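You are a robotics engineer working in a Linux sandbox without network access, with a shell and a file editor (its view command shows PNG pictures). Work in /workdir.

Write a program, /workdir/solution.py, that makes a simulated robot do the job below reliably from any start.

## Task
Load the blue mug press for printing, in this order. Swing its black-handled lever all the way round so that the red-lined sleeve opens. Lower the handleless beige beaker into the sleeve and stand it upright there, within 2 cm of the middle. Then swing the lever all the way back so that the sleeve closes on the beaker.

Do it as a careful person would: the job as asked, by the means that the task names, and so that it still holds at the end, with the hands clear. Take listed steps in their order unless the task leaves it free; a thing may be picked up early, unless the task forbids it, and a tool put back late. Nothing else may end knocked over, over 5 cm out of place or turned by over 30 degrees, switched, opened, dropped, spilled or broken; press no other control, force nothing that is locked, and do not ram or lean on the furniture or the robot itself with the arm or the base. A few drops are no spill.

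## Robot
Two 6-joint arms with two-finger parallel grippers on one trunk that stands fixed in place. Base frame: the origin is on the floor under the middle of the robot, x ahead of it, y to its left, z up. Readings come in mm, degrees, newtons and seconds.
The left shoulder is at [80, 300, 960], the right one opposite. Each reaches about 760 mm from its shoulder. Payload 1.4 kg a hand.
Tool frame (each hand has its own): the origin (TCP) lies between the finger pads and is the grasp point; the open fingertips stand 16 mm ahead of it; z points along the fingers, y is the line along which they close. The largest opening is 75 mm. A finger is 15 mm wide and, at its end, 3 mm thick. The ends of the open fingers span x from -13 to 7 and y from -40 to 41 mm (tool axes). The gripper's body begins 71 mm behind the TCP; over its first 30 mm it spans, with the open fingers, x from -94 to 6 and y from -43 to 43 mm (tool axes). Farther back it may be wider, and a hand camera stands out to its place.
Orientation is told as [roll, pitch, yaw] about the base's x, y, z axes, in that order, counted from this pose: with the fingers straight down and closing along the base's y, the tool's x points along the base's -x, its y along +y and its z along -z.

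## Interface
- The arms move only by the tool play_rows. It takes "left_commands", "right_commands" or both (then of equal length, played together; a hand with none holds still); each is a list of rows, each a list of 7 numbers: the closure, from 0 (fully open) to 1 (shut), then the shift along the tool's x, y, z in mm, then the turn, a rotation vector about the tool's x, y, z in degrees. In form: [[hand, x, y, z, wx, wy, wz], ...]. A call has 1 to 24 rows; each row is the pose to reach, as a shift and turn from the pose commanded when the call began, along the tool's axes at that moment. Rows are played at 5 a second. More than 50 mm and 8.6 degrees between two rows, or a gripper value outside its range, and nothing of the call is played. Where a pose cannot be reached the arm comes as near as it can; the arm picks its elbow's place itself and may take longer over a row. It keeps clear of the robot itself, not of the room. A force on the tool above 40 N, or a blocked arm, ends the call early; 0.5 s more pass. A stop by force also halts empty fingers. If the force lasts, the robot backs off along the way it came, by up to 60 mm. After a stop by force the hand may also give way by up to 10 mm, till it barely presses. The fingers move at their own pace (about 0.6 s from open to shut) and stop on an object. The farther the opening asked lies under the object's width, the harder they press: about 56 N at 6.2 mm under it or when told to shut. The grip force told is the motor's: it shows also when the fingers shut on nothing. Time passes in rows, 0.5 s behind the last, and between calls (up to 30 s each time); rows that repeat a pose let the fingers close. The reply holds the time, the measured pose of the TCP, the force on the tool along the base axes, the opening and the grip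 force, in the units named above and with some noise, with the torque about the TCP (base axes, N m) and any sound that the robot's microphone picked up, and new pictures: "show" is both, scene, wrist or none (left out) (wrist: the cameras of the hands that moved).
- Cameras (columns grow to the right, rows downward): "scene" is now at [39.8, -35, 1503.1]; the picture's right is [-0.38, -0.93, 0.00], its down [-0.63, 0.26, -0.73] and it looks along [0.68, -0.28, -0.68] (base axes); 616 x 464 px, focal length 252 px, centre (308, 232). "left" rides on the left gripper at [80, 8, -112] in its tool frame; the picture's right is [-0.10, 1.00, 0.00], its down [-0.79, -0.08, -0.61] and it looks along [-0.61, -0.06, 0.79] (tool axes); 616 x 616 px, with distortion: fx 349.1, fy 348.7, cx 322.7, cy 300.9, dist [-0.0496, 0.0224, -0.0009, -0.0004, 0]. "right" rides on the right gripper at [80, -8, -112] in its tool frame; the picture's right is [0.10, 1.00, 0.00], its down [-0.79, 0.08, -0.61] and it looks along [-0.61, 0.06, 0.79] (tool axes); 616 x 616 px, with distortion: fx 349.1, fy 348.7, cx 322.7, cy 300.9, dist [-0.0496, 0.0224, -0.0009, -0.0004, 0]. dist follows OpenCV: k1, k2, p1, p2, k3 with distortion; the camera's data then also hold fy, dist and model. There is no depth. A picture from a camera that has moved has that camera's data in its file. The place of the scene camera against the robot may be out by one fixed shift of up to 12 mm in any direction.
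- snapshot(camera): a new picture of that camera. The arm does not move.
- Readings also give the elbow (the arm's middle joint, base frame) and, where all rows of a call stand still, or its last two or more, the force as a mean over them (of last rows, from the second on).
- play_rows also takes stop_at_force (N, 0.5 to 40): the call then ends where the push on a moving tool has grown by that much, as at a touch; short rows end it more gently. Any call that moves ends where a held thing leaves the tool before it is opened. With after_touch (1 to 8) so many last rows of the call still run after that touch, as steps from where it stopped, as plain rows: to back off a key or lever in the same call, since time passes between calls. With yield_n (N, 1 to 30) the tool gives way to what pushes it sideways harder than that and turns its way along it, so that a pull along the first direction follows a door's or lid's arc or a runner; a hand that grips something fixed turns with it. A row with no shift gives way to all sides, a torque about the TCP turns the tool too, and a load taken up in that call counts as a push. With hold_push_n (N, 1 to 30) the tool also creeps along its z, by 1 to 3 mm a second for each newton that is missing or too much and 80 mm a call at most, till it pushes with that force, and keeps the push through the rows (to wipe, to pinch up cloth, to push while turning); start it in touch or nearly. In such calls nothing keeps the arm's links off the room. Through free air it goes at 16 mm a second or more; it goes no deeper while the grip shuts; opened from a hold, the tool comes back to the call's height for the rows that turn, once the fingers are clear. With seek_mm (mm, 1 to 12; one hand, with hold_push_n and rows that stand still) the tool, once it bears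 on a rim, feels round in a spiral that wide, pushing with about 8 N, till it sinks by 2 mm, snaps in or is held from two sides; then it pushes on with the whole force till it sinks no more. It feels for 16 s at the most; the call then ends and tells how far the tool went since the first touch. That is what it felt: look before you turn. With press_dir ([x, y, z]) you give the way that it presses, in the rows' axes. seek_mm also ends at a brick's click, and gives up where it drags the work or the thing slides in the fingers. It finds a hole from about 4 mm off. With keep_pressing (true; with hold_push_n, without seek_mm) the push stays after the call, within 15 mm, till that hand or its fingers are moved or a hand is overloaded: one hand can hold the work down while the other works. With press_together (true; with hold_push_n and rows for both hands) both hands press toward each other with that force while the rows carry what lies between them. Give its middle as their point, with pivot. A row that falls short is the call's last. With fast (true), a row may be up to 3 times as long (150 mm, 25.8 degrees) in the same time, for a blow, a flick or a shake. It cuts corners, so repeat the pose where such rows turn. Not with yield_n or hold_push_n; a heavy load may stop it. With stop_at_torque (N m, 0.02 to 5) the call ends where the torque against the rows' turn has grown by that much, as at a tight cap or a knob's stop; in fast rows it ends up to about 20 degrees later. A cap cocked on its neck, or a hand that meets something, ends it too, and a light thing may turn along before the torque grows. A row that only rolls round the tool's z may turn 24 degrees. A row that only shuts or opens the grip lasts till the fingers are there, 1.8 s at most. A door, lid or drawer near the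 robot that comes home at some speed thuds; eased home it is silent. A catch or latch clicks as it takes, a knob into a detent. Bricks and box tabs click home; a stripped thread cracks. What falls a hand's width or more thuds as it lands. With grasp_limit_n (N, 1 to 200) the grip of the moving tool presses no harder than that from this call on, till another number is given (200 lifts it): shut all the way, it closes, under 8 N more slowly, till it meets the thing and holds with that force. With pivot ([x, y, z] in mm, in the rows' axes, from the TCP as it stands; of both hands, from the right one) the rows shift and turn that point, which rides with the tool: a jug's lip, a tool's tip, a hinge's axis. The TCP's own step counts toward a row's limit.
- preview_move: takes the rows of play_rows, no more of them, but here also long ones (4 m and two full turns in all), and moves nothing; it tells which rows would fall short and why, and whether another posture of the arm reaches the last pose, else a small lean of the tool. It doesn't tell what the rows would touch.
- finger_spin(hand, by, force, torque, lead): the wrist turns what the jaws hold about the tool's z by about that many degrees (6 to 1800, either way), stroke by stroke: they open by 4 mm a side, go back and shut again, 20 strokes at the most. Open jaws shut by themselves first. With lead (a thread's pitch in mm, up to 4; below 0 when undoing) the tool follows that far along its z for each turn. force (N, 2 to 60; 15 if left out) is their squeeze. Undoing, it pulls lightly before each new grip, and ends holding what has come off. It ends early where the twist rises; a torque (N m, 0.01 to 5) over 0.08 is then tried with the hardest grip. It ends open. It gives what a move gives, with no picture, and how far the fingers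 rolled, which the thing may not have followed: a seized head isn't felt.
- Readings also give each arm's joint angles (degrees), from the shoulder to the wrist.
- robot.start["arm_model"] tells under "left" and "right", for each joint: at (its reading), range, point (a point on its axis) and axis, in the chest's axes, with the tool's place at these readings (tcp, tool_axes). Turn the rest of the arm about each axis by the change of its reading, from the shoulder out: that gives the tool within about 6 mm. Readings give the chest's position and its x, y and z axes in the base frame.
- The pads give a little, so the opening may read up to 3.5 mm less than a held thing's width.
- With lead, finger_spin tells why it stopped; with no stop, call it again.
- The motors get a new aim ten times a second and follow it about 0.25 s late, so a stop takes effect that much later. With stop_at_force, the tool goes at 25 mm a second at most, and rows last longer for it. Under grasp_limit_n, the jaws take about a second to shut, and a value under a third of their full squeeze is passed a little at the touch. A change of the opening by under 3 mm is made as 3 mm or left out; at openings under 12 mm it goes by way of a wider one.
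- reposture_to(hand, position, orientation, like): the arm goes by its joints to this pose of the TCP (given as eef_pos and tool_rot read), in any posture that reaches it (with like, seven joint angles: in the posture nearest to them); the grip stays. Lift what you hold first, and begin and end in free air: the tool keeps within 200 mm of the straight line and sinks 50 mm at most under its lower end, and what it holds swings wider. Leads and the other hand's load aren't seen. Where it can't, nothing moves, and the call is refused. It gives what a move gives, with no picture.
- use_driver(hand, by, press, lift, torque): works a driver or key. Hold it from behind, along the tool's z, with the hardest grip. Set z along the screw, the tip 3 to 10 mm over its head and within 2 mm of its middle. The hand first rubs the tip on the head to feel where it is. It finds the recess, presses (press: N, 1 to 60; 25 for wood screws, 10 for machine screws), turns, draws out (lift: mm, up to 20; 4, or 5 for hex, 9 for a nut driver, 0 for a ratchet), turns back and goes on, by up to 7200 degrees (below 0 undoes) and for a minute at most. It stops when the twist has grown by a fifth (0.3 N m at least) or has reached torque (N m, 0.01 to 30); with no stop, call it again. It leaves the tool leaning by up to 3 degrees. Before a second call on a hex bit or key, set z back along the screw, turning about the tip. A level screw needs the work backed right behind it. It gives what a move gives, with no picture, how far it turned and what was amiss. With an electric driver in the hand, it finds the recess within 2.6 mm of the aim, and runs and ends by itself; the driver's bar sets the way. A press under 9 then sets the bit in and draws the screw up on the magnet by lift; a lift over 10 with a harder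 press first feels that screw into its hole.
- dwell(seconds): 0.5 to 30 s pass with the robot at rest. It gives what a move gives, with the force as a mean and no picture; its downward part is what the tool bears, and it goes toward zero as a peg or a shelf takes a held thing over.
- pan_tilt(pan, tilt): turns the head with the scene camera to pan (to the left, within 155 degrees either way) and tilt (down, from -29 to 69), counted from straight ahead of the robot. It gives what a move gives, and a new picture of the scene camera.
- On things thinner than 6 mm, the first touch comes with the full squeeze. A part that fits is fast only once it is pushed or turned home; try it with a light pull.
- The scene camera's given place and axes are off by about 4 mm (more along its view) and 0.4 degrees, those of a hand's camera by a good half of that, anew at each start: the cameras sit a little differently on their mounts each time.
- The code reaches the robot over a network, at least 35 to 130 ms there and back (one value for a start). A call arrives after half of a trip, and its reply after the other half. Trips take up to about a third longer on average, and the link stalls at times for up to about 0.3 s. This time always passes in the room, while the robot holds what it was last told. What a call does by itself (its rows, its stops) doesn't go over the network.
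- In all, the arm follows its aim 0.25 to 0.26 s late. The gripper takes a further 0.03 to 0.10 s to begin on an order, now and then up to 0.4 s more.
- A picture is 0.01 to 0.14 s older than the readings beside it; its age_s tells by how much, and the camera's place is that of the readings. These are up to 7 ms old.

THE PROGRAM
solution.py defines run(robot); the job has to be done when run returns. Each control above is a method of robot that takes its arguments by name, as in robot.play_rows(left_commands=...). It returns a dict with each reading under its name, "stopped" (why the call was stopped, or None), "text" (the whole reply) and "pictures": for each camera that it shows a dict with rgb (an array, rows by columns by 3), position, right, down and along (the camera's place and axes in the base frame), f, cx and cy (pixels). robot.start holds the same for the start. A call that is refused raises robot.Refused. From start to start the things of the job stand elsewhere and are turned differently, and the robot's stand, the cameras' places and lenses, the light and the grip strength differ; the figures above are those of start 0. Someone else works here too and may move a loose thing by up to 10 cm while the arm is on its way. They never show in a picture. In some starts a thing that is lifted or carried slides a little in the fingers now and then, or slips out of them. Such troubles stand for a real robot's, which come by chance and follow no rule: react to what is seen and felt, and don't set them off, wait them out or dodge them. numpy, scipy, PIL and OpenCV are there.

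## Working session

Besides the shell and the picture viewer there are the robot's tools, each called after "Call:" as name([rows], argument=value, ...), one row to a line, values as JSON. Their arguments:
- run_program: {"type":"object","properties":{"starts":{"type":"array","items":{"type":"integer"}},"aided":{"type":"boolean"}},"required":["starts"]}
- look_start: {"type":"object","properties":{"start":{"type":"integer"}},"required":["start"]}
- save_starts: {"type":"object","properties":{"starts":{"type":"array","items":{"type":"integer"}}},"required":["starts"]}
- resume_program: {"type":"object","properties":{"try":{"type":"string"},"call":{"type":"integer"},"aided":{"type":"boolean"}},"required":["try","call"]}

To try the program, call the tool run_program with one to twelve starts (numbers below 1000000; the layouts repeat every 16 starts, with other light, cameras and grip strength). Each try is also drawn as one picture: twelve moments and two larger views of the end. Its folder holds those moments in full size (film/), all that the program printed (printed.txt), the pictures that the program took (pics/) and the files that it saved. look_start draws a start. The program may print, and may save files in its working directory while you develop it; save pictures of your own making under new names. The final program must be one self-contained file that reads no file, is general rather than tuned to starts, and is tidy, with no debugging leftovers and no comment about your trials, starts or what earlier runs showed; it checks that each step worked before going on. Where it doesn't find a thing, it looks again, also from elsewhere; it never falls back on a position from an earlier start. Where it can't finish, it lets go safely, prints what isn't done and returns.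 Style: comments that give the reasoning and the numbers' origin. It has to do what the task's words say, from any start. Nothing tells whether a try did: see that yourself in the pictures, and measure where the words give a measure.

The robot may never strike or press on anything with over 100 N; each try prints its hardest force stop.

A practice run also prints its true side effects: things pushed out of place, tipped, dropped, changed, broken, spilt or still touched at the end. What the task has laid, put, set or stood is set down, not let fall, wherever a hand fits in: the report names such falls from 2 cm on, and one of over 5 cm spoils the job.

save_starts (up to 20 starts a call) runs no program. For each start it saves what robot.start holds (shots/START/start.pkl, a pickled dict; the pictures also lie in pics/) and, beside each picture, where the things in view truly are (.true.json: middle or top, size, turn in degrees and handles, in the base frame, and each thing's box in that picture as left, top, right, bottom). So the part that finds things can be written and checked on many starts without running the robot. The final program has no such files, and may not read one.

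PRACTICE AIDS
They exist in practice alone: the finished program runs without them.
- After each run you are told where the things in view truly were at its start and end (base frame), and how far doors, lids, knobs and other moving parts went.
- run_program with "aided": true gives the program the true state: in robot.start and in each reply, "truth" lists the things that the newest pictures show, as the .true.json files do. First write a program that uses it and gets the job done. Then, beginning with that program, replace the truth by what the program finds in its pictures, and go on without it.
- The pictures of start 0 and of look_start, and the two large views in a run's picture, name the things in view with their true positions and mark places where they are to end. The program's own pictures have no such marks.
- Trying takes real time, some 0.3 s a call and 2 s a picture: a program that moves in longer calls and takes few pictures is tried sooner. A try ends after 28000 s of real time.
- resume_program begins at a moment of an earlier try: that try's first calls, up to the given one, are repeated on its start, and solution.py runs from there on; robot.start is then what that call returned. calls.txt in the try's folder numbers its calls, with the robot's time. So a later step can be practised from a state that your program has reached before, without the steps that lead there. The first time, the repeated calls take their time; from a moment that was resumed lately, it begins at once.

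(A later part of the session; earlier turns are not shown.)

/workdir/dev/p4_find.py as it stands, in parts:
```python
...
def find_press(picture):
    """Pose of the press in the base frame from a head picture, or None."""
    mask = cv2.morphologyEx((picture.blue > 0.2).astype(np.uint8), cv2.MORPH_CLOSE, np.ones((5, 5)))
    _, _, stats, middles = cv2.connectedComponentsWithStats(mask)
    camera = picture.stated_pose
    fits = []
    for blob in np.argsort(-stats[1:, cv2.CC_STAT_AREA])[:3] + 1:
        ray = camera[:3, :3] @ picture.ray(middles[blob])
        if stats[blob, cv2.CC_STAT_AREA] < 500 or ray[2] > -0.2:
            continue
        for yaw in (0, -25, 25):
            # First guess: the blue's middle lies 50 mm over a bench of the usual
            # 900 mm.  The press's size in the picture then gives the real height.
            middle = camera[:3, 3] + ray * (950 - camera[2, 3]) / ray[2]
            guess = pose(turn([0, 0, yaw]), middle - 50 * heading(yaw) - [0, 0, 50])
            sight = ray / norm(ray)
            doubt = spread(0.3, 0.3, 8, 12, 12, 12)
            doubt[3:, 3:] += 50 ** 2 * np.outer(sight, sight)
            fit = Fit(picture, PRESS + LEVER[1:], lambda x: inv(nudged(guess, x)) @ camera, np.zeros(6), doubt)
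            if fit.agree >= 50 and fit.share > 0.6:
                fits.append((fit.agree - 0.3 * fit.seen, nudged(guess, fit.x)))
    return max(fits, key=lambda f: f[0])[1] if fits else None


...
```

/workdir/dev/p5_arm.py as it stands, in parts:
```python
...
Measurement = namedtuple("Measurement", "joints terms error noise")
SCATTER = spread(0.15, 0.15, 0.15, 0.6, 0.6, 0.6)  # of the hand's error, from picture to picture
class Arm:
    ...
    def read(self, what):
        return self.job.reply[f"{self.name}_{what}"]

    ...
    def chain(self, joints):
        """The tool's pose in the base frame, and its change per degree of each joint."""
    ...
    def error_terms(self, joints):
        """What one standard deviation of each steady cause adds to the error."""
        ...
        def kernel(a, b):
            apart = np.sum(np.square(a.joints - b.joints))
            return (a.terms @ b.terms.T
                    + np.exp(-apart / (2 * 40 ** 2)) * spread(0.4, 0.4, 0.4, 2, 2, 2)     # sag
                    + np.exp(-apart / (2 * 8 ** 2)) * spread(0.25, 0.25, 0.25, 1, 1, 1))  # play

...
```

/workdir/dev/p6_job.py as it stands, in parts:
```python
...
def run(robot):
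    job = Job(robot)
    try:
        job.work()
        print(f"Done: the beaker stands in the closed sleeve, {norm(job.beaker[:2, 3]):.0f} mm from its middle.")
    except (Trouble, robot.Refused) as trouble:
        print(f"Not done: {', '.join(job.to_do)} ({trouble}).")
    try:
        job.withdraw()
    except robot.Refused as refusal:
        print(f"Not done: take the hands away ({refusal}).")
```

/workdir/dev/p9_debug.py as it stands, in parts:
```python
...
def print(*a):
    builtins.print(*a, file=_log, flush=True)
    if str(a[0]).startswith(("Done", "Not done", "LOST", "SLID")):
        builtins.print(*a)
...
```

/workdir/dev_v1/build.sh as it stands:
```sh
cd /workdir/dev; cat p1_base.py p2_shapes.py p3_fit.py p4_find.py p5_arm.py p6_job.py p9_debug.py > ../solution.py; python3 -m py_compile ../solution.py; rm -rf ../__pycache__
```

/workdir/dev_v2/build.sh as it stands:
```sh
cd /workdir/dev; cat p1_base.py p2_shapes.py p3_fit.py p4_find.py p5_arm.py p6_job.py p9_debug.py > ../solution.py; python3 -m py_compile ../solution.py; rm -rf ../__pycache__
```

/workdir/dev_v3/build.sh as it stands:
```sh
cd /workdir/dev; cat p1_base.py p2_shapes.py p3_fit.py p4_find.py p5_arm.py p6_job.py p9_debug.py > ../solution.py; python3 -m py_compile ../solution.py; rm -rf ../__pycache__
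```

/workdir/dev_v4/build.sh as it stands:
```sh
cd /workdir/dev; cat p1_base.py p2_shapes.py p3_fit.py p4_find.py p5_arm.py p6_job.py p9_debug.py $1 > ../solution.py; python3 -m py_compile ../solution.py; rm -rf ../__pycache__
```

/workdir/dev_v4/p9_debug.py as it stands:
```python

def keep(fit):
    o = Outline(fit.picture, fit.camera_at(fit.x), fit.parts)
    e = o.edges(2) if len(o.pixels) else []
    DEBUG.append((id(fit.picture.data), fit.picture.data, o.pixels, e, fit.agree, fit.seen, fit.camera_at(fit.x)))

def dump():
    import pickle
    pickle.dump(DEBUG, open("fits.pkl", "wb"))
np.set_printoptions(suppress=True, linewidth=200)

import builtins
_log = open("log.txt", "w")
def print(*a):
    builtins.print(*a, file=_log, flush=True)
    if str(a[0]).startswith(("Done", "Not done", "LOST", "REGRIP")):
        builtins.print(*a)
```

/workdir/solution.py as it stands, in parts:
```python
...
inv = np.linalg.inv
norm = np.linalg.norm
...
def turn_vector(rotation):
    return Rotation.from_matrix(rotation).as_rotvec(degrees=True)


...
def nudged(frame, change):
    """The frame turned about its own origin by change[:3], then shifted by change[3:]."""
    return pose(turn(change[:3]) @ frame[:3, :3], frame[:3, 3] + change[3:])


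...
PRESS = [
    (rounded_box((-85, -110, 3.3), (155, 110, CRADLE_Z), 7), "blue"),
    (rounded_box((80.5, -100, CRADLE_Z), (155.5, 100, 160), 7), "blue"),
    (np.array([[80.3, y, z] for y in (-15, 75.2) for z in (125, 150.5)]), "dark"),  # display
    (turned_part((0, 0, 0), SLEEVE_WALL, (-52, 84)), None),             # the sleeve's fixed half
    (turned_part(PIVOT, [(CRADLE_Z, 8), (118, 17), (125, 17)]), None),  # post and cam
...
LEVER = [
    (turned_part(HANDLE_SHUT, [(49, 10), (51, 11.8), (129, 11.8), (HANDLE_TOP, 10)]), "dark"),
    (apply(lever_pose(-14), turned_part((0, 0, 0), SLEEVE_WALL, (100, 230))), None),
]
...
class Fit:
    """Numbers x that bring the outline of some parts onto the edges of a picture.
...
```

```bash
cd /workdir/dev; cat p5_arm.py; cat p9_debug.py; cat build.sh
```

```text
# ---------------------------------------------------------------------------
# The arms
# ---------------------------------------------------------------------------

class Trouble(Exception):
    """A step that didn't work, and can't be made to."""


Measurement = namedtuple("Measurement", "joints terms error noise")
SCATTER = spread(0.15, 0.15, 0.15, 0.6, 0.6, 0.6)  # of the hand's error, from picture to picture


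class Arm:
    """One arm, moved to true poses in the press frame.

    The hand truly lies some degrees and up to 2 cm from where the motors read
    it.  Every hand picture that shows the press measures that error, and a
    Gaussian process carries the measurements over to other postures.
    """

    def __init__(self, job, name):
        self.job, self.name = job, name
        self.side = 1 if name == "left" else -1
        start = job.robot.start
        model = start["arm_model"][name]
        self.used = [i for i, (low, high) in enumerate(model["range"]) if low < high]
        chest = pose(np.array(start["chest axes"]).T, start["chest position"])
        self.rest, self.limits, axes, points = (
            np.array(model[key], float)[self.used] for key in ("at", "range", "axis", "point"))
        self.axes = (axes / norm(axes, axis=1)[:, None]) @ chest[:3, :3].T
        self.points = apply(chest, points)
        self.rest_tool = chest @ pose(
            Rotation.from_matrix(np.array(model["tool_axes"]).T).as_matrix(), model["tcp"])
        self.command = self.reading()
        self.closure = 0.0
        self.parked = False
        self.mount = inv(self.command) @ Picture(start["pictures"][name]).stated_pose
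        self.loaded = False
        self.measured = []

    # Readings ---------------------------------------------------------------

    def read(self, what):
        return self.job.reply[f"{self.name}_{what}"]

    def reading(self):
        rotation = Rotation.from_euler("xyz", self.read("tool_rot"), degrees=True).as_matrix()
        return pose(rotation @ FINGERS_DOWN, self.read("eef_pos"))

    def joints(self):
        return np.array(self.read("joint angles"), float)[self.used]

    # Kinematics -------------------------------------------------------------

    def chain(self, joints):
        """The tool's pose in the base frame, and its change per degree of each joint."""
        frame, axes, points = np.eye(4), [], []
        for axis, point, angle in zip(self.axes, self.points, joints - self.rest):
            axes.append(frame[:3, :3] @ axis)
            points.append(apply(frame, point))
            rotation = turn(axis * angle)
            frame = frame @ pose(rotation, point - rotation @ point)
        tool = frame @ self.rest_tool
        return tool, np.c_[axes, np.radians(np.cross(axes, tool[:3, 3] - points))].T

    def solve(self, target, spare=4.0):
        """Joints for a pose in the base frame, and whether they reach it with degrees to spare."""
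        low, high = self.limits[:, 0] + spare, self.limits[:, 1] - spare
        low[2] += 3 * spare  # the elbow is straight at about 13 degrees
        joints = self.rest + [0, 0, 0, -30, 0, 0]
        weights = np.array([3.5] * 3 + [1] * 3)  # a degree moves the wrist by 3.5 mm
        for _ in range(40):
            tool, slopes = self.chain(joints)
            miss, slopes = weights * change_between(tool, target), weights[:, None] * slopes
            if norm(miss) < 0.1:
                break
            step = np.linalg.solve(slopes.T @ slopes + 0.01 * np.eye(6), slopes.T @ miss)
            joints, before = np.clip(joints + step * min(1, 25 / np.abs(step).max()), low, high), joints
            if norm(joints - before) < 0.01:
                break
        return joints, norm(miss) < 0.5

    # Where the hand truly is ------------------------------------------------

    def error_terms(self, joints):
        """What one standard deviation of each steady cause adds to the error."""
        tool, slopes = self.chain(joints)
        zero = np.zeros((3, 3))
        return np.c_[slopes * [1, 1, 1, 1.5, 1.5, 4],    # joint zeros, the wrist's the worst
                     np.r_[zero, 10 * np.eye(3)],        # the head camera's placing of the press
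                     np.r_[0.4 * np.eye(3), zero],
                     np.r_[zero, 4 * tool[:3, :3]],      # a shift in the hand
                     self.loaded * np.diag([0.5, 0.5, 0.2, 1.5, 1.5, 4])]  # bending under the beaker

    def error(self, joints, measured=None):
        """Mean and covariance of the nudge from the read pose to the true one."""
        def kernel(a, b):
            apart = np.sum(np.square(a.joints - b.joints))
            return (a.terms @ b.terms.T
                    + np.exp(-apart / (2 * 40 ** 2)) * spread(0.4, 0.4, 0.4, 2, 2, 2)     # sag
                    + np.exp(-apart / (2 * 8 ** 2)) * spread(0.25, 0.25, 0.25, 1, 1, 1))  # play

        measured = self.measured if measured is None else measured
        here = Measurement(joints, self.error_terms(joints), None, None)
        mean, covariance = np.zeros(6), kernel(here, here)
        if measured:
            among = np.block([[kernel(a, b) + (a.noise if a is b else 0) for b in measured] for a in measured])
            across = np.hstack([kernel(here, b) for b in measured])
            gain = np.linalg.solve(among, across.T).T
            mean, covariance = gain @ np.concatenate([m.error for m in measured]), covariance - gain @ across.T
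        return mean, covariance + SCATTER

    def tool(self):
        """The true pose of the tool in the press frame."""
        return inv(self.job.press) @ nudged(self.reading(), self.error(self.joints())[0])

    def aim(self, target):
        """What the motors read when the tool truly is at a pose in the press frame."""
        wanted = motors = self.job.press @ target
        for _ in range(2):
            motors = nudged(wanted, -self.error(self.solve(motors)[0])[0])
        return motors

    def reaches(self, target, elbow=25):
        """Whether the tool gets there with the elbow at least so bent: a straight arm wavers."""
        joints, reached = self.solve(self.aim(target))
        return reached and joints[2] >= elbow

    def bearing(self, place):
        """Azimuth of a place in the press frame, seen from this arm's shoulder."""
        return azimuth_of(place - apply(inv(self.job.press), self.points[0]))

    def look(self, parts):
        """A hand picture and its camera's pose in the press frame.

        Where enough of the parts (known, in the press frame) is in view, they
        correct that pose and what is known of the arm's error.
        """
        picture = Picture(self.job.robot.snapshot(camera=self.name)["pictures"][self.name])
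        picture.cover = [points for points, _ in placed(inv(self.mount), hand_parts(self.read("grip_width")))]
        joints, reading = self.joints(), picture.stated_pose @ inv(self.mount)

        def camera_at(error):
            return inv(self.job.press) @ nudged(reading, error) @ self.mount

        picture.camera, picture.located = camera_at(self.error(joints)[0]), False
        # If the press is in full view but not where earlier pictures put it, start afresh.
        for measured, least in ((self.measured, 22), ([], 60)):
            mean, covariance = self.error(joints, measured)
            fit = Fit(picture, parts, camera_at, mean, covariance)
            if fit.agree >= least and fit.share > (0.6 if measured and fit.agree >= 45 else 0.72):
                noise = inv(fit.information + inv(spread(5, 5, 5, 30, 30, 30)))
                alone = fit.x + noise @ np.linalg.solve(covariance, fit.x - mean)  # the prior taken out again
                self.measured = measured + [Measurement(joints, self.error_terms(joints), alone, noise + SCATTER)]
                picture.camera, picture.located = camera_at(fit.x), True
            if picture.located or not measured or fit.seen < 70:
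                return picture
        return picture

    # Moving -----------------------------------------------------------------

    def play(self, poses, **options):
        """Command poses (base frame), one a row.  False if the robot stopped short."""
        self.parked = False
        for first in range(0, len(poses), 24):
            part = poses[first:first + 24]
            steps = [inv(self.command) @ target for target in part]
            rows = [[float(v) for v in (self.closure, *step[:3, 3], *turn_vector(step[:3, :3]))] for step in steps]
            reply = self.job.reply = self.job.robot.play_rows(**{f"{self.name}_commands": rows}, **options)
            self.command = part[-1]
            if reply["stopped"] or any("out of reach" in key for key in reply):
                self.command = self.reading()  # the robot has given up the rest of the command
                return False
        return True

    def ease(self, poses, rest, **options):
        """Play a way, which starts at the present command, with its last two rows spread over five.

        A hard stop throws the hand 2 cm across the joints' play, unseen by the
        motors, and it takes a second to sink back.
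        """
        if len(poses) > 2:
            first, middle, last = poses[-3:]
            poses = poses[:-2] + [nudged(first, 0.75 * change_between(first, middle))] + [
                nudged(middle, share * change_between(middle, last)) for share in (0.3, 0.7, 0.9, 1)]
        return self.play(poses[1:] + poses[-1:] * rest, **options)

    def glide(self, goals, step=40.0, rest=1, **options):
        """Straight lines through poses in the base frame, step mm or 7 degrees a row at most."""
        poses = [self.command]
        for goal in goals:
            start, change = poses[-1], change_between(poses[-1], goal)
            count = int(max(norm(change[3:]) / step, norm(change[:3]) / min(7, step / 2))) + 1
            poses += [nudged(start, change * (i + 1) / count) for i in range(count)]
        return self.ease(poses, rest, **options)

    def move(self, *targets, **options):
        return self.glide([self.aim(target) for target in targets], **options)

    def travel(self, motors):
        """A long way in free air.  Even turns of the joints stay in reach throughout."""
        start, end = self.solve(self.command, 0)[0], self.solve(motors)[0]
        for count in range(int(np.abs(end - start).max() / 8) + 1, 80):
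            poses = [self.command] + [self.chain(start + (end - start) * (i + 1) / count)[0] for i in range(count)]
            changes = np.array([change_between(a, b) for a, b in zip(poses, poses[1:])])
            if norm(changes[:, 3:], axis=1).max() < 42 and norm(changes[:, :3], axis=1).max() < 7.5:
                break
        return self.ease(poses, 5)

    def shift(self, change, **options):
        """Move by a change in the base frame's axes, whatever the hand now lags behind."""
        return self.glide([nudged(self.command, change)], **options)

    def lag(self):
        """How far the command lies beyond the hand: friction and a load make up to 2 cm.

        The arm pushes with about 1 N for each mm that it is held back, so no
        more than 28 mm of this is ever made up for.
        """
        lag = change_between(self.reading(), self.command)
        return lag * min(1, 28 / (norm(lag[3:]) + 0.1), 6 / (norm(lag[:3]) + 0.1))

    def follow(self, *targets, **options):
        """Move through targets, with the command as far beyond each as it is beyond the hand now."""
        return self.glide([nudged(self.aim(target), self.lag()) for target in targets], **options)

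    def approach(self, target, gains, within=2.5, step=8.0):
        """Move by these shares of what the readings say is still to go.

        The lag changes sides with the way of the joints, so shares under 1
        keep the hand from overshooting.
        """
        motors = self.aim(target)
        for gain in gains:
            miss = change_between(self.reading(), motors)
            if norm(miss[3:]) < within and norm(miss[:3]) < 0.6 * within:
                break
            if not self.glide([nudged(nudged(self.reading(), gain * miss), self.lag())], step=step):
                return False
        return True

    def set_opening(self, opening):
        """The opening (mm) that the fingers go to with the next rows."""
        self.loaded = False
        self.closure = 1 - opening / 75

    def grip(self, opening, **options):
        self.set_opening(opening)
        self.play([self.command] * 4, **options)
        return self.read("grip_width")



# practice only: logging by wrapping
import builtins, pickle
np.set_printoptions(suppress=True, linewidth=200)
_log = open("log.txt", "w")
DEBUG = []
_last = {}
def print(*a):
    builtins.print(*a, file=_log, flush=True)
    if str(a[0]).startswith(("Done", "Not done", "LOST", "SLID")):
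        builtins.print(*a)
def _wrap(cls, name, after):
    f = getattr(cls, name)
    def g(self, *a, **k):
        r = f(self, *a, **k)
        after(self, r, *a, **k)
        return r
    setattr(cls, name, g)
def _truth():
    for t in _last.get("truth", []):
        if "beaker" in t["name"] or "clamp" in t["name"]:
            print("      TRUE", t["name"], t["centre"], t.get("tilt"), t.get("now"))
def _fit(fit, r, *a):
    _last["fit"] = fit
    if len(fit.x) != 1:
        o = Outline(fit.picture, fit.camera_at(fit.x), fit.parts)
        DEBUG.append((id(fit.picture.data), fit.picture.data, o.pixels, o.edges(2) if len(o.pixels) else [], fit.agree, fit.seen, fit.camera_at(fit.x)))
_wrap(Fit, "__init__", _fit)
def _played(self, r, poses, **k):
    reply = self.job.reply
    print("  ", self.name, "t", reply["t"], "n", len(poses), "at", self.tool()[:3, 3].round(1) if self.job.press is not None else "", "lag", change_between(poses[-1], self.reading()).round(1), "q", self.joints(), "F", self.read("wrist_force"), "w", self.read("grip_width"), self.read("gripper_force"), reply["stopped"] or "", [(k, v) for k, v in reply.items() if "reach" in k or "sound" in k or "heard" in k] or "")
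_wrap(Arm, "play", _played)
def _looked(self, p, parts):
    f = _last["fit"]
    print(f"   look {self.name} {f.agree}/{f.seen} err", f.x.round(1), "new", (f.x - f.mean).round(1), "sd", np.sqrt(np.diag(f.covariance)).round(1), p.located)
_wrap(Arm, "look", _looked)
_wrap(Job, "see_lever", lambda s, r, *a: (print("lever seen", round(s.lever, 1)), _truth()))
_wrap(Job, "locate_beaker", lambda s, r: print("beaker at", s.beaker[:3, 3].round(1)))
_wrap(Job, "plan", lambda s, r: (_last.update(tilt=r[2]), print("PLAN", r[0].name, r[1], r[2])))
_wrap(Job, "see_beaker", lambda s, r, *a: (print("   beaker", _last["fit"].agree, _last["fit"].seen, "foot", s.beaker[:3, 3].round(1), "lean", lean(s.beaker).round(1)) if r else print("   beaker not seen", _last["fit"].agree, _last["fit"].seen), _truth()))
_wrap(Job, "shut_on_wall", lambda s, r, *a: print("   width", r))
_wrap(Job, "still_holds", lambda s, r, arm, hold: print("   hold", change_between(pinch(_last["tilt"]), inv(s.beaker) @ arm.tool()).round(1), s.slippery) if r else print("LOST"))
_wrap(Job, "set_down", lambda s, r, *a: print("   set down", r, s.beaker[:3, 3].round(1)))
_wrap(Job, "beaker_stands", lambda s, r, *a: print("stands", r))
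class _Spy:
    def __init__(self, robot):
        self._robot = robot
    def __getattr__(self, name):
        f = getattr(self._robot, name)
        if name not in ("snapshot", "pan_tilt"):
            return f
        def g(**k):
            r = f(**k)
            _last["truth"] = r.get("truth", [])
            return r
        return g
_run = run
def run(robot):
    try:
        _run(_Spy(robot))
    finally:
        pickle.dump(DEBUG, open("fits.pkl", "wb"))
cd /workdir/dev; cat p0_head.py p1_base.py p2_shapes.py p3_fit.py p4_find.py p5_arm.py p6_job.py "$@" > ../solution.py; python3 -m py_compile ../solution.py; rm -rf ../__pycache__
```

```bash
cd /workdir/dev; python3 - <<'E'
def sub(p,a,b):
    s=open(p).read()
    assert s.count(a)==1,(p,a,s.count(a))
    open(p,'w').write(s.replace(a,b))
sub('p4_find.py',"\nDEBUG = []\n","")
sub('p4_find.py','''            fit = Fit(picture, PRESS + LEVER[1:], lambda x: inv(nudged(guess, x)) @ camera, np.zeros(6), doubt)
''','''            fit = Fit(picture, PRESS + LEVER[1:], lambda x: inv(nudged(guess, x)) @ camera,
                      np.zeros(6), doubt)
''')
sub('p5_arm.py','''            among = np.block([[kernel(a, b) + (a.noise if a is b else 0) for b in measured] for a in measured])
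''','''            among = np.block([[kernel(a, b) + (a.noise if a is b else 0) for b in measured]
                              for a in measured])
''')
sub('p5_arm.py','''            mean, covariance = gain @ np.concatenate([m.error for m in measured]), covariance - gain @ across.T
''','''            mean = gain @ np.concatenate([m.error for m in measured])
            covariance = covariance - gain @ across.T
''')
sub('p5_arm.py','''                self.measured = measured + [Measurement(joints, self.error_terms(joints), alone, noise + SCATTER)]
''','''                latest = Measurement(joints, self.error_terms(joints), alone, noise + SCATTER)
                self.measured = measured + [latest]
''')
sub('p5_arm.py','''            rows = [[float(v) for v in (self.closure, *step[:3, 3], *turn_vector(step[:3, :3]))] for step in steps]
''','''            rows = [np.r_[self.closure, step[:3, 3], turn_vector(step[:3, :3])].tolist() for step in steps]
''')
sub('p5_arm.py','''            poses = [self.command] + [self.chain(start + (end - start) * (i + 1) / count)[0] for i in range(count)]
''','''            way = np.linspace(start, end, count + 1)[1:]
            poses = [self.command] + [self.chain(joints)[0] for joints in way]
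''')
sub('p6_job.py','''        print(f"Done: the beaker stands in the closed sleeve, {norm(job.beaker[:2, 3]):.0f} mm from its middle.")
''','''        off = norm(job.beaker[:2, 3])
        print(f"Done: the beaker stands in the closed sleeve, {off:.0f} mm from its middle.")
''')
E
sh build.sh; awk 'length>110{print FILENAME": "FNR": "length}' ../solution.py; python3 -m pyflakes ../solution.py 2>&1 | head; wc ../solution.py; sh build.sh p9_debug.py
```

```text
python3.13: No module named pyflakes
 1235  7585 60759 ../solution.py
```

Call:
run_program(starts=[301,311,312,313,314,315], aided=true)

```text
start 301: the program ran to its end; ended at 154 s after 79 calls; force stops 0; side effects: none; picture: runs/023_start301/film.png
truly, at the start (base frame, mm): mug press clamp middle [528.0, 8.0, 974.0], turned to 58.0 degrees (shut 0.0, open 58.0); bisque beaker middle [484.0, -250.0, 933.0], turned -116.0 degrees; mug press cradle top [598.0, 0.0, 904.0], turned -90.0 degrees; hardboard place mat middle [513.0, 280.0, 886.0], turned -87.0 degrees; hardboard place mat middle [513.0, 280.0, 882.0], turned -90.0 degrees; heat press heat dial middle [599.0, 465.0, 922.0], turned to 0.0 degrees (shut 0.0, open 180.0); transfer card middle [678.0, 280.0, 883.0], turned -93.0 degrees; transfer card middle [678.0, 280.0, 881.0], turned -90.0 degrees; screen bench fourth unit top drawer middle [617.0, 407.0, 741.0], slid to 0.0 (shut 0.0, open 380.0); mug press jaw middle [573.0, 4.0, 949.0], turned to -0.0 degrees (shut 0.0, open 14.0); mug with transfer middle [668.0, -247.0, 927.0], turned -90.0 degrees; screen bench fourth unit second drawer middle [617.0, 407.0, 595.0], slid to 0.0 (shut 0.0, open 380.0); mug press middle [633.0, 0.0, 960.0], turned -90.0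 degrees; heat press middle [698.0, 625.0, 947.0], turned -90.0 degrees
truly, at the end (base frame, mm): mug press clamp middle [528.0, 8.0, 974.0], turned to 57.9 degrees (shut 0.0, open 58.0); bisque beaker middle [605.0, 1.0, 959.0], turned -110.0 degrees; mug press cradle top [598.0, 0.0, 904.0], turned -90.0 degrees; hardboard place mat middle [513.0, 280.0, 886.0], turned -87.0 degrees; hardboard place mat middle [513.0, 280.0, 882.0], turned -90.0 degrees; heat press power switch middle [631.0, 480.0, 1015.0], turned to -24.0 degrees (shut -24.0, open 24.0); heat press heat dial middle [599.0, 465.0, 922.0], turned to 0.0 degrees (shut 0.0, open 180.0); mug with transfer middle [668.0, -247.0, 927.0], turned -90.0 degrees; transfer card middle [678.0, 280.0, 883.0], turned -93.0 degrees; transfer card middle [678.0, 280.0, 881.0], turned -90.0 degrees
truly, parts that move: mug press clamp turns from 0 (shut) to 58 (open) degrees: 58 at the start, -0 to 58 on the way, 57.9 at the end; heat press heat dial turns from 0 (shut) to 180 (open) degrees: 0 at the start, 0 to 0 on the way, 0 at the end; screen bench fourth unit top drawer slides from 0 (shut) to 380 (open) mm: 0 at the start, 0 to 0 on the way, 0 at the end; mug press jaw turns from 0 (shut) to 14 (open) degrees: -0 at the start, -0 to 2.6 on the way, 2.5 at the end; screen bench fourth unit second drawer slides from 0 (shut) to 380 (open) mm: 0 at the start, 0 to 0 on the way, 0 at the end; mug press power switch turns from -24 (shut) to 24 (open) degrees: -24 at the start, -24 to -24 on the way, -24 at the end; heat press power switch turns from -24 (shut) to 24 (open) degrees: -24 at the start, -24 to -24 on the way, -24 at the end
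Done: the beaker stands in the closed sleeve, 7 mm from its middle.

start 311: the program ran to its end; ended at 213 s after 118 calls; force stops 0; side effects: none; picture: runs/023_start311/film.png
truly, at the start (base frame, mm): mug press clamp middle [578.0, 158.0, 974.0], turned to 58.0 degrees (shut 0.0, open 58.0); bisque beaker middle [572.0, -141.0, 933.0], turned -2.0 degrees; mug press cradle top [648.0, 150.0, 904.0], turned -90.0 degrees; hardboard place mat middle [563.0, 430.0, 886.0], turned -87.0 degrees; hardboard place mat middle [563.0, 430.0, 882.0], turned -90.0 degrees; mug press jaw middle [623.0, 154.0, 949.0], turned to -0.0 degrees (shut 0.0, open 14.0); transfer card middle [728.0, 430.0, 883.0], turned -93.0 degrees; transfer card middle [728.0, 430.0, 881.0], turned -90.0 degrees; mug press middle [683.0, 150.0, 960.0], turned -90.0 degrees; mug with transfer middle [718.0, -97.0, 927.0], turned -90.0 degrees; screen bench fourth unit top drawer middle [667.0, 557.0, 741.0], slid to 0.0 (shut 0.0, open 380.0)
truly, at the end (base frame, mm): mug press clamp middle [578.0, 158.0, 974.0], turned to 57.9 degrees (shut 0.0, open 58.0); bisque beaker middle [656.0, 151.0, 958.0], turned 53.0 degrees; hardboard place mat middle [563.0, 430.0, 886.0], turned -87.0 degrees; hardboard place mat middle [563.0, 430.0, 882.0], turned -90.0 degrees; mug press jaw middle [620.0, 154.0, 949.0], turned to 2.4 degrees (shut 0.0, open 14.0); heat press heat dial middle [649.0, 615.0, 922.0], turned to 0.0 degrees (shut 0.0, open 180.0)
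truly, parts that move: mug press clamp turns from 0 (shut) to 58 (open) degrees: 58 at the start, -0 to 58 on the way, 57.9 at the end; mug press jaw turns from 0 (shut) to 14 (open) degrees: -0 at the start, -0 to 2.4 on the way, 2.4 at the end; screen bench fourth unit top drawer slides from 0 (shut) to 380 (open) mm: 0 at the start, 0 to 0 on the way, 0 at the end; mug press power switch turns from -24 (shut) to 24 (open) degrees: -24 at the start, -24 to -24 on the way, -24 at the end; heat press power switch turns from -24 (shut) to 24 (open) degrees: -24 at the start, -24 to -24 on the way, -24 at the end; heat press heat dial turns from 0 (shut) to 180 (open) degrees: 0 at the start, 0 to 0 on the way, 0 at the end
Done: the beaker stands in the closed sleeve, 7 mm from its middle.

start 312: the program ran to its end; ended at 161 s after 84 calls; force stops 0; side effects: none; picture: runs/023_start312/film.png
truly, at the start (base frame, mm): mug press clamp middle [528.0, -42.0, 974.0], turned to 58.0 degrees (shut 0.0, open 58.0); bisque beaker middle [511.0, -326.0, 933.0], turned 55.0 degrees; mug press cradle top [598.0, -50.0, 904.0], turned -90.0 degrees; hardboard place mat middle [513.0, 230.0, 886.0], turned -87.0 degrees; hardboard place mat middle [513.0, 230.0, 882.0], turned -90.0 degrees; heat press heat dial middle [599.0, 415.0, 922.0], turned to 0.0 degrees (shut 0.0, open 180.0); screen bench fourth unit top drawer middle [617.0, 357.0, 741.0], slid to 0.0 (shut 0.0, open 380.0); transfer card middle [678.0, 230.0, 883.0], turned -93.0 degrees; transfer card middle [678.0, 230.0, 881.0], turned -90.0 degrees; mug with transfer middle [668.0, -297.0, 927.0], turned -90.0 degrees; screen bench fourth unit second drawer middle [617.0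, 357.0, 595.0], slid to 0.0 (shut 0.0, open 380.0); mug press jaw middle [573.0, -46.0, 949.0], turned to -0.0 degrees (shut 0.0, open 14.0); heat press middle [698.0, 575.0, 947.0], turned -90.0 degrees
truly, at the end (base frame, mm): mug press clamp middle [528.0, -42.0, 974.0], turned to 57.9 degrees (shut 0.0, open 58.0); bisque beaker middle [605.0, -47.0, 959.0], turned 70.0 degrees; mug press cradle top [598.0, -50.0, 904.0], turned -90.0 degrees; hardboard place mat middle [513.0, 230.0, 886.0], turned -87.0 degrees; hardboard place mat middle [513.0, 230.0, 882.0], turned -90.0 degrees; heat press power switch middle [631.0, 430.0, 1015.0], turned to -24.0 degrees (shut -24.0, open 24.0); heat press heat dial middle [599.0, 415.0, 922.0], turned to 0.0 degrees (shut 0.0, open 180.0); mug with transfer middle [668.0, -297.0, 927.0], turned -90.0 degrees; mug press jaw middle [570.0, -46.0, 949.0], turned to 2.8 degrees (shut 0.0, open 14.0); transfer card middle [678.0, 230.0, 883.0], turned -93.0 degrees; transfer card middle [678.0, 230.0, 881.0], turned -90.0 degrees; heat press hot plate middle [683.0, 620.0, 1117.0], slid to -0.0 (shut 0.0, open 14.0); heat press middle [698.0, 575.0, 947.0], turned -90.0 degrees
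truly, parts that move: mug press clamp turns from 0 (shut) to 58 (open) degrees: 58 at the start, -0 to 58 on the way, 57.9 at the end; heat press heat dial turns from 0 (shut) to 180 (open) degrees: 0 at the start, 0 to 0 on the way, 0 at the end; screen bench fourth unit top drawer slides from 0 (shut) to 380 (open) mm: 0 at the start, 0 to 0 on the way, 0 at the end; screen bench fourth unit second drawer slides from 0 (shut) to 380 (open) mm: 0 at the start, 0 to 0 on the way, 0 at the end; mug press jaw turns from 0 (shut) to 14 (open) degrees: -0 at the start, -0 to 2.9 on the way, 2.8 at the end; heat press hot plate slides from 0 (shut) to 14 (open) mm: -0 at the start, -0 to -0 on the way, -0 at the end; mug press power switch turns from -24 (shut) to 24 (open) degrees: -24 at the start, -24 to -24 on the way, -24 at the end; heat press power switch turns from -24 (shut) to 24 (open) degrees: -24 at the start, -24 to -24 on the way, -24 at the end
Done: the beaker stands in the closed sleeve, 6 mm from its middle.

start 313: the program ran to its end; ended at 152 s after 83 calls; force stops 0; side effects: none; picture: runs/023_start313/film.png
truly, at the start (base frame, mm): mug press clamp middle [528.0, 8.0, 974.0], turned to 58.0 degrees (shut 0.0, open 58.0); bisque beaker middle [500.0, -188.0, 933.0], turned 48.0 degrees; hardboard place mat middle [513.0, 280.0, 886.0], turned -87.0 degrees; hardboard place mat middle [513.0, 280.0, 882.0], turned -90.0 degrees; heat press heat dial middle [599.0, 465.0, 922.0], turned to 0.0 degrees (shut 0.0, open 180.0); transfer card middle [678.0, 280.0, 883.0], turned -93.0 degrees; transfer card middle [678.0, 280.0, 881.0], turned -90.0 degrees; mug with transfer middle [668.0, -247.0, 927.0], turned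 -90.0 degrees; screen bench fourth unit top drawer middle [617.0, 407.0, 741.0], slid to 0.0 (shut 0.0, open 380.0); mug press jaw middle [573.0, 4.0, 949.0], turned to -0.0 degrees (shut 0.0, open 14.0); screen bench fourth unit second drawer middle [617.0, 407.0, 595.0], slid to 0.0 (shut 0.0, open 380.0); mug press middle [633.0, 0.0, 960.0], turned -90.0 degrees; heat press middle [698.0, 625.0, 947.0], turned -90.0 degrees; screen bench fifth unit door middle [449.0, -162.0, 466.0], turned to 0.0 degrees (shut 0.0, open 95.0)
truly, at the end (base frame, mm): mug press clamp middle [528.0, 8.0, 974.0], turned to 57.9 degrees (shut 0.0, open 58.0); bisque beaker middle [605.0, 3.0, 958.0], turned 70.0 degrees; mug press cradle top [598.0, 0.0, 904.0], turned -90.0 degrees; hardboard place mat middle [513.0, 280.0, 886.0], turned -87.0 degrees; hardboard place mat middle [513.0, 280.0, 882.0], turned -90.0 degrees; heat press power switch middle [631.0, 480.0, 1015.0], turned to -24.0 degrees (shut -24.0, open 24.0); heat press heat dial middle [599.0, 465.0, 922.0], turned to 0.0 degrees (shut 0.0, open 180.0); mug with transfer middle [668.0, -247.0, 927.0], turned -90.0 degrees; transfer card middle [678.0, 280.0, 883.0], turned -93.0 degrees; transfer card middle [678.0, 280.0, 881.0], turned -90.0 degrees
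truly, parts that move: mug press clamp turns from 0 (shut) to 58 (open) degrees: 58 at the start, -0 to 58 on the way, 57.9 at the end; heat press heat dial turns from 0 (shut) to 180 (open) degrees: 0 at the start, 0 to 0 on the way, 0 at the end; screen bench fourth unit top drawer slides from 0 (shut) to 380 (open) mm: 0 at the start, 0 to 0 on the way, 0 at the end; mug press jaw turns from 0 (shut) to 14 (open) degrees: -0 at the start, -0 to 2.9 on the way, 2.8 at the end; screen bench fourth unit second drawer slides from 0 (shut) to 380 (open) mm: 0 at the start, 0 to 0 on the way, 0 at the end; screen bench fifth unit door turns from 0 (shut) to 95 (open) degrees: 0 at the start, 0 to 0 on the way, 0 at the end; mug press power switch turns from -24 (shut) to 24 (open) degrees: -24 at the start, -24 to -24 on the way, -24 at the end; heat press power switch turns from -24 (shut) to 24 (open) degrees: -24 at the start, -24 to -24 on the way, -24 at the end
Done: the beaker stands in the closed sleeve, 8 mm from its middle.

start 314: the program ran to its end; ended at 153 s after 79 calls; force stops 0; side effects: none; picture: runs/023_start314/film.png
truly, at the start (base frame, mm): mug press clamp middle [528.0, 8.0, 974.0], turned to 58.0 degrees (shut 0.0, open 58.0); bisque beaker middle [468.0, -271.0, 933.0], turned 32.0 degrees; mug press cradle top [598.0, 0.0, 904.0], turned -90.0 degrees; hardboard place mat middle [513.0, 280.0, 886.0], turned -87.0 degrees; hardboard place mat middle [513.0, 280.0, 882.0], turned -90.0 degrees; heat press heat dial middle [599.0, 465.0, 922.0], turned to 0.0 degrees (shut 0.0, open 180.0); transfer card middle [678.0, 280.0, 883.0], turned -93.0 degrees; transfer card middle [678.0, 280.0, 881.0], turned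 -90.0 degrees; screen bench fourth unit top drawer middle [617.0, 407.0, 741.0], slid to 0.0 (shut 0.0, open 380.0); heat press power switch middle [631.0, 480.0, 1015.0], turned to -24.0 degrees (shut -24.0, open 24.0); mug press jaw middle [573.0, 4.0, 949.0], turned to -0.0 degrees (shut 0.0, open 14.0); mug with transfer middle [668.0, -247.0, 927.0], turned -90.0 degrees; screen bench fourth unit second drawer middle [617.0, 407.0, 595.0], slid to 0.0 (shut 0.0, open 380.0); mug press middle [633.0, 0.0, 960.0], turned -90.0 degrees; heat press middle [698.0, 625.0, 947.0], turned -90.0 degrees
truly, at the end (base frame, mm): mug press clamp middle [528.0, 8.0, 974.0], turned to 57.9 degrees (shut 0.0, open 58.0); bisque beaker middle [604.0, 2.0, 959.0], turned 71.0 degrees; mug press cradle top [598.0, 0.0, 904.0], turned -90.0 degrees; hardboard place mat middle [513.0, 280.0, 886.0], turned -87.0 degrees; hardboard place mat middle [513.0, 280.0, 882.0], turned -90.0 degrees; heat press power switch middle [631.0, 480.0, 1015.0], turned to -24.0 degrees (shut -24.0, open 24.0); heat press heat dial middle [599.0, 465.0, 922.0], turned to 0.0 degrees (shut 0.0, open 180.0); mug with transfer middle [668.0, -247.0, 927.0], turned -90.0 degrees; transfer card middle [678.0, 280.0, 883.0], turned -93.0 degrees; transfer card middle [678.0, 280.0, 881.0], turned -90.0 degrees
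truly, parts that move: mug press clamp turns from 0 (shut) to 58 (open) degrees: 58 at the start, -0 to 58 on the way, 57.9 at the end; heat press heat dial turns from 0 (shut) to 180 (open) degrees: 0 at the start, 0 to 0 on the way, 0 at the end; screen bench fourth unit top drawer slides from 0 (shut) to 380 (open) mm: 0 at the start, 0 to 0 on the way, 0 at the end; heat press power switch turns from -24 (shut) to 24 (open) degrees: -24 at the start, -24 to -24 on the way, -24 at the end; mug press jaw turns from 0 (shut) to 14 (open) degrees: -0 at the start, -0 to 2.7 on the way, 2.6 at the end; screen bench fourth unit second drawer slides from 0 (shut) to 380 (open) mm: 0 at the start, 0 to 0 on the way, 0 at the end; mug press power switch turns from -24 (shut) to 24 (open) degrees: -24 at the start, -24 to -24 on the way, -24 at the end
Done: the beaker stands in the closed sleeve, 6 mm from its middle.

start 315: the program ran to its end; ended at 200 s after 115 calls; force stops 0; side effects: none; picture: runs/023_start315/film.png
truly, at the start (base frame, mm): mug press clamp middle [578.0, 158.0, 974.0], turned to 58.0 degrees (shut 0.0, open 58.0); bisque beaker middle [607.0, -72.0, 933.0], turned 170.0 degrees; hardboard place mat middle [563.0, 430.0, 886.0], turned -87.0 degrees; hardboard place mat middle [563.0, 430.0, 882.0], turned -90.0 degrees; mug press jaw middle [623.0, 154.0, 949.0], turned to -0.0 degrees (shut 0.0, open 14.0); transfer card middle [728.0, 430.0, 883.0], turned -93.0 degrees; transfer card middle [728.0, 430.0, 881.0], turned -90.0 degrees; mug press middle [683.0, 150.0, 960.0], turned -90.0 degrees; mug with transfer middle [718.0, -97.0, 927.0], turned -90.0 degrees; screen bench fourth unit top drawer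 middle [667.0, 557.0, 741.0], slid to 0.0 (shut 0.0, open 380.0)
truly, at the end (base frame, mm): mug press clamp middle [578.0, 158.0, 974.0], turned to 57.9 degrees (shut 0.0, open 58.0); bisque beaker middle [657.0, 151.0, 959.0], turned 178.0 degrees; hardboard place mat middle [563.0, 430.0, 886.0], turned -87.0 degrees; hardboard place mat middle [563.0, 430.0, 882.0], turned -90.0 degrees; mug press jaw middle [621.0, 154.0, 949.0], turned to 2.2 degrees (shut 0.0, open 14.0)
truly, parts that move: mug press clamp turns from 0 (shut) to 58 (open) degrees: 58 at the start, -0 to 58 on the way, 57.9 at the end; mug press jaw turns from 0 (shut) to 14 (open) degrees: -0 at the start, -0 to 2.2 on the way, 2.2 at the end; screen bench fourth unit top drawer slides from 0 (shut) to 380 (open) mm: 0 at the start, 0 to 0 on the way, 0 at the end; mug press power switch turns from -24 (shut) to 24 (open) degrees: -24 at the start, -24 to -24 on the way, -24 at the end; heat press heat dial turns from 0 (shut) to 180 (open) degrees: 0 at the start, 0 to 0 on the way, 0 at the end; heat press power switch turns from -24 (shut) to 24 (open) degrees: -24 at the start, -24 to -24 on the way, -24 at the end
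Done: the beaker stands in the closed sleeve, 8 mm from its middle.
```

```bash
cd /workdir; cp -r dev dev_v5 2>/dev/null; sh dev/build.sh; grep -n -i "debug\|truth\|print(\|open(\|pickle\|start [0-9]" solution.py; md5sum solution.py; du -sh runs; df -h . | tail -1
```

```text
1229:        print(f"Done: the beaker stands in the closed sleeve, {off:.0f} mm from its middle.")
1231:        print(f"Not done: {', '.join(job.to_do)} ({trouble}).")
1235:        print(f"Not done: take the hands away ({refusal}).")
8ed77dc8f392571adb14fe9493d3efee  solution.py
3.3G	runs
/dev/vda        252G  4.7G   77G   6% /
```

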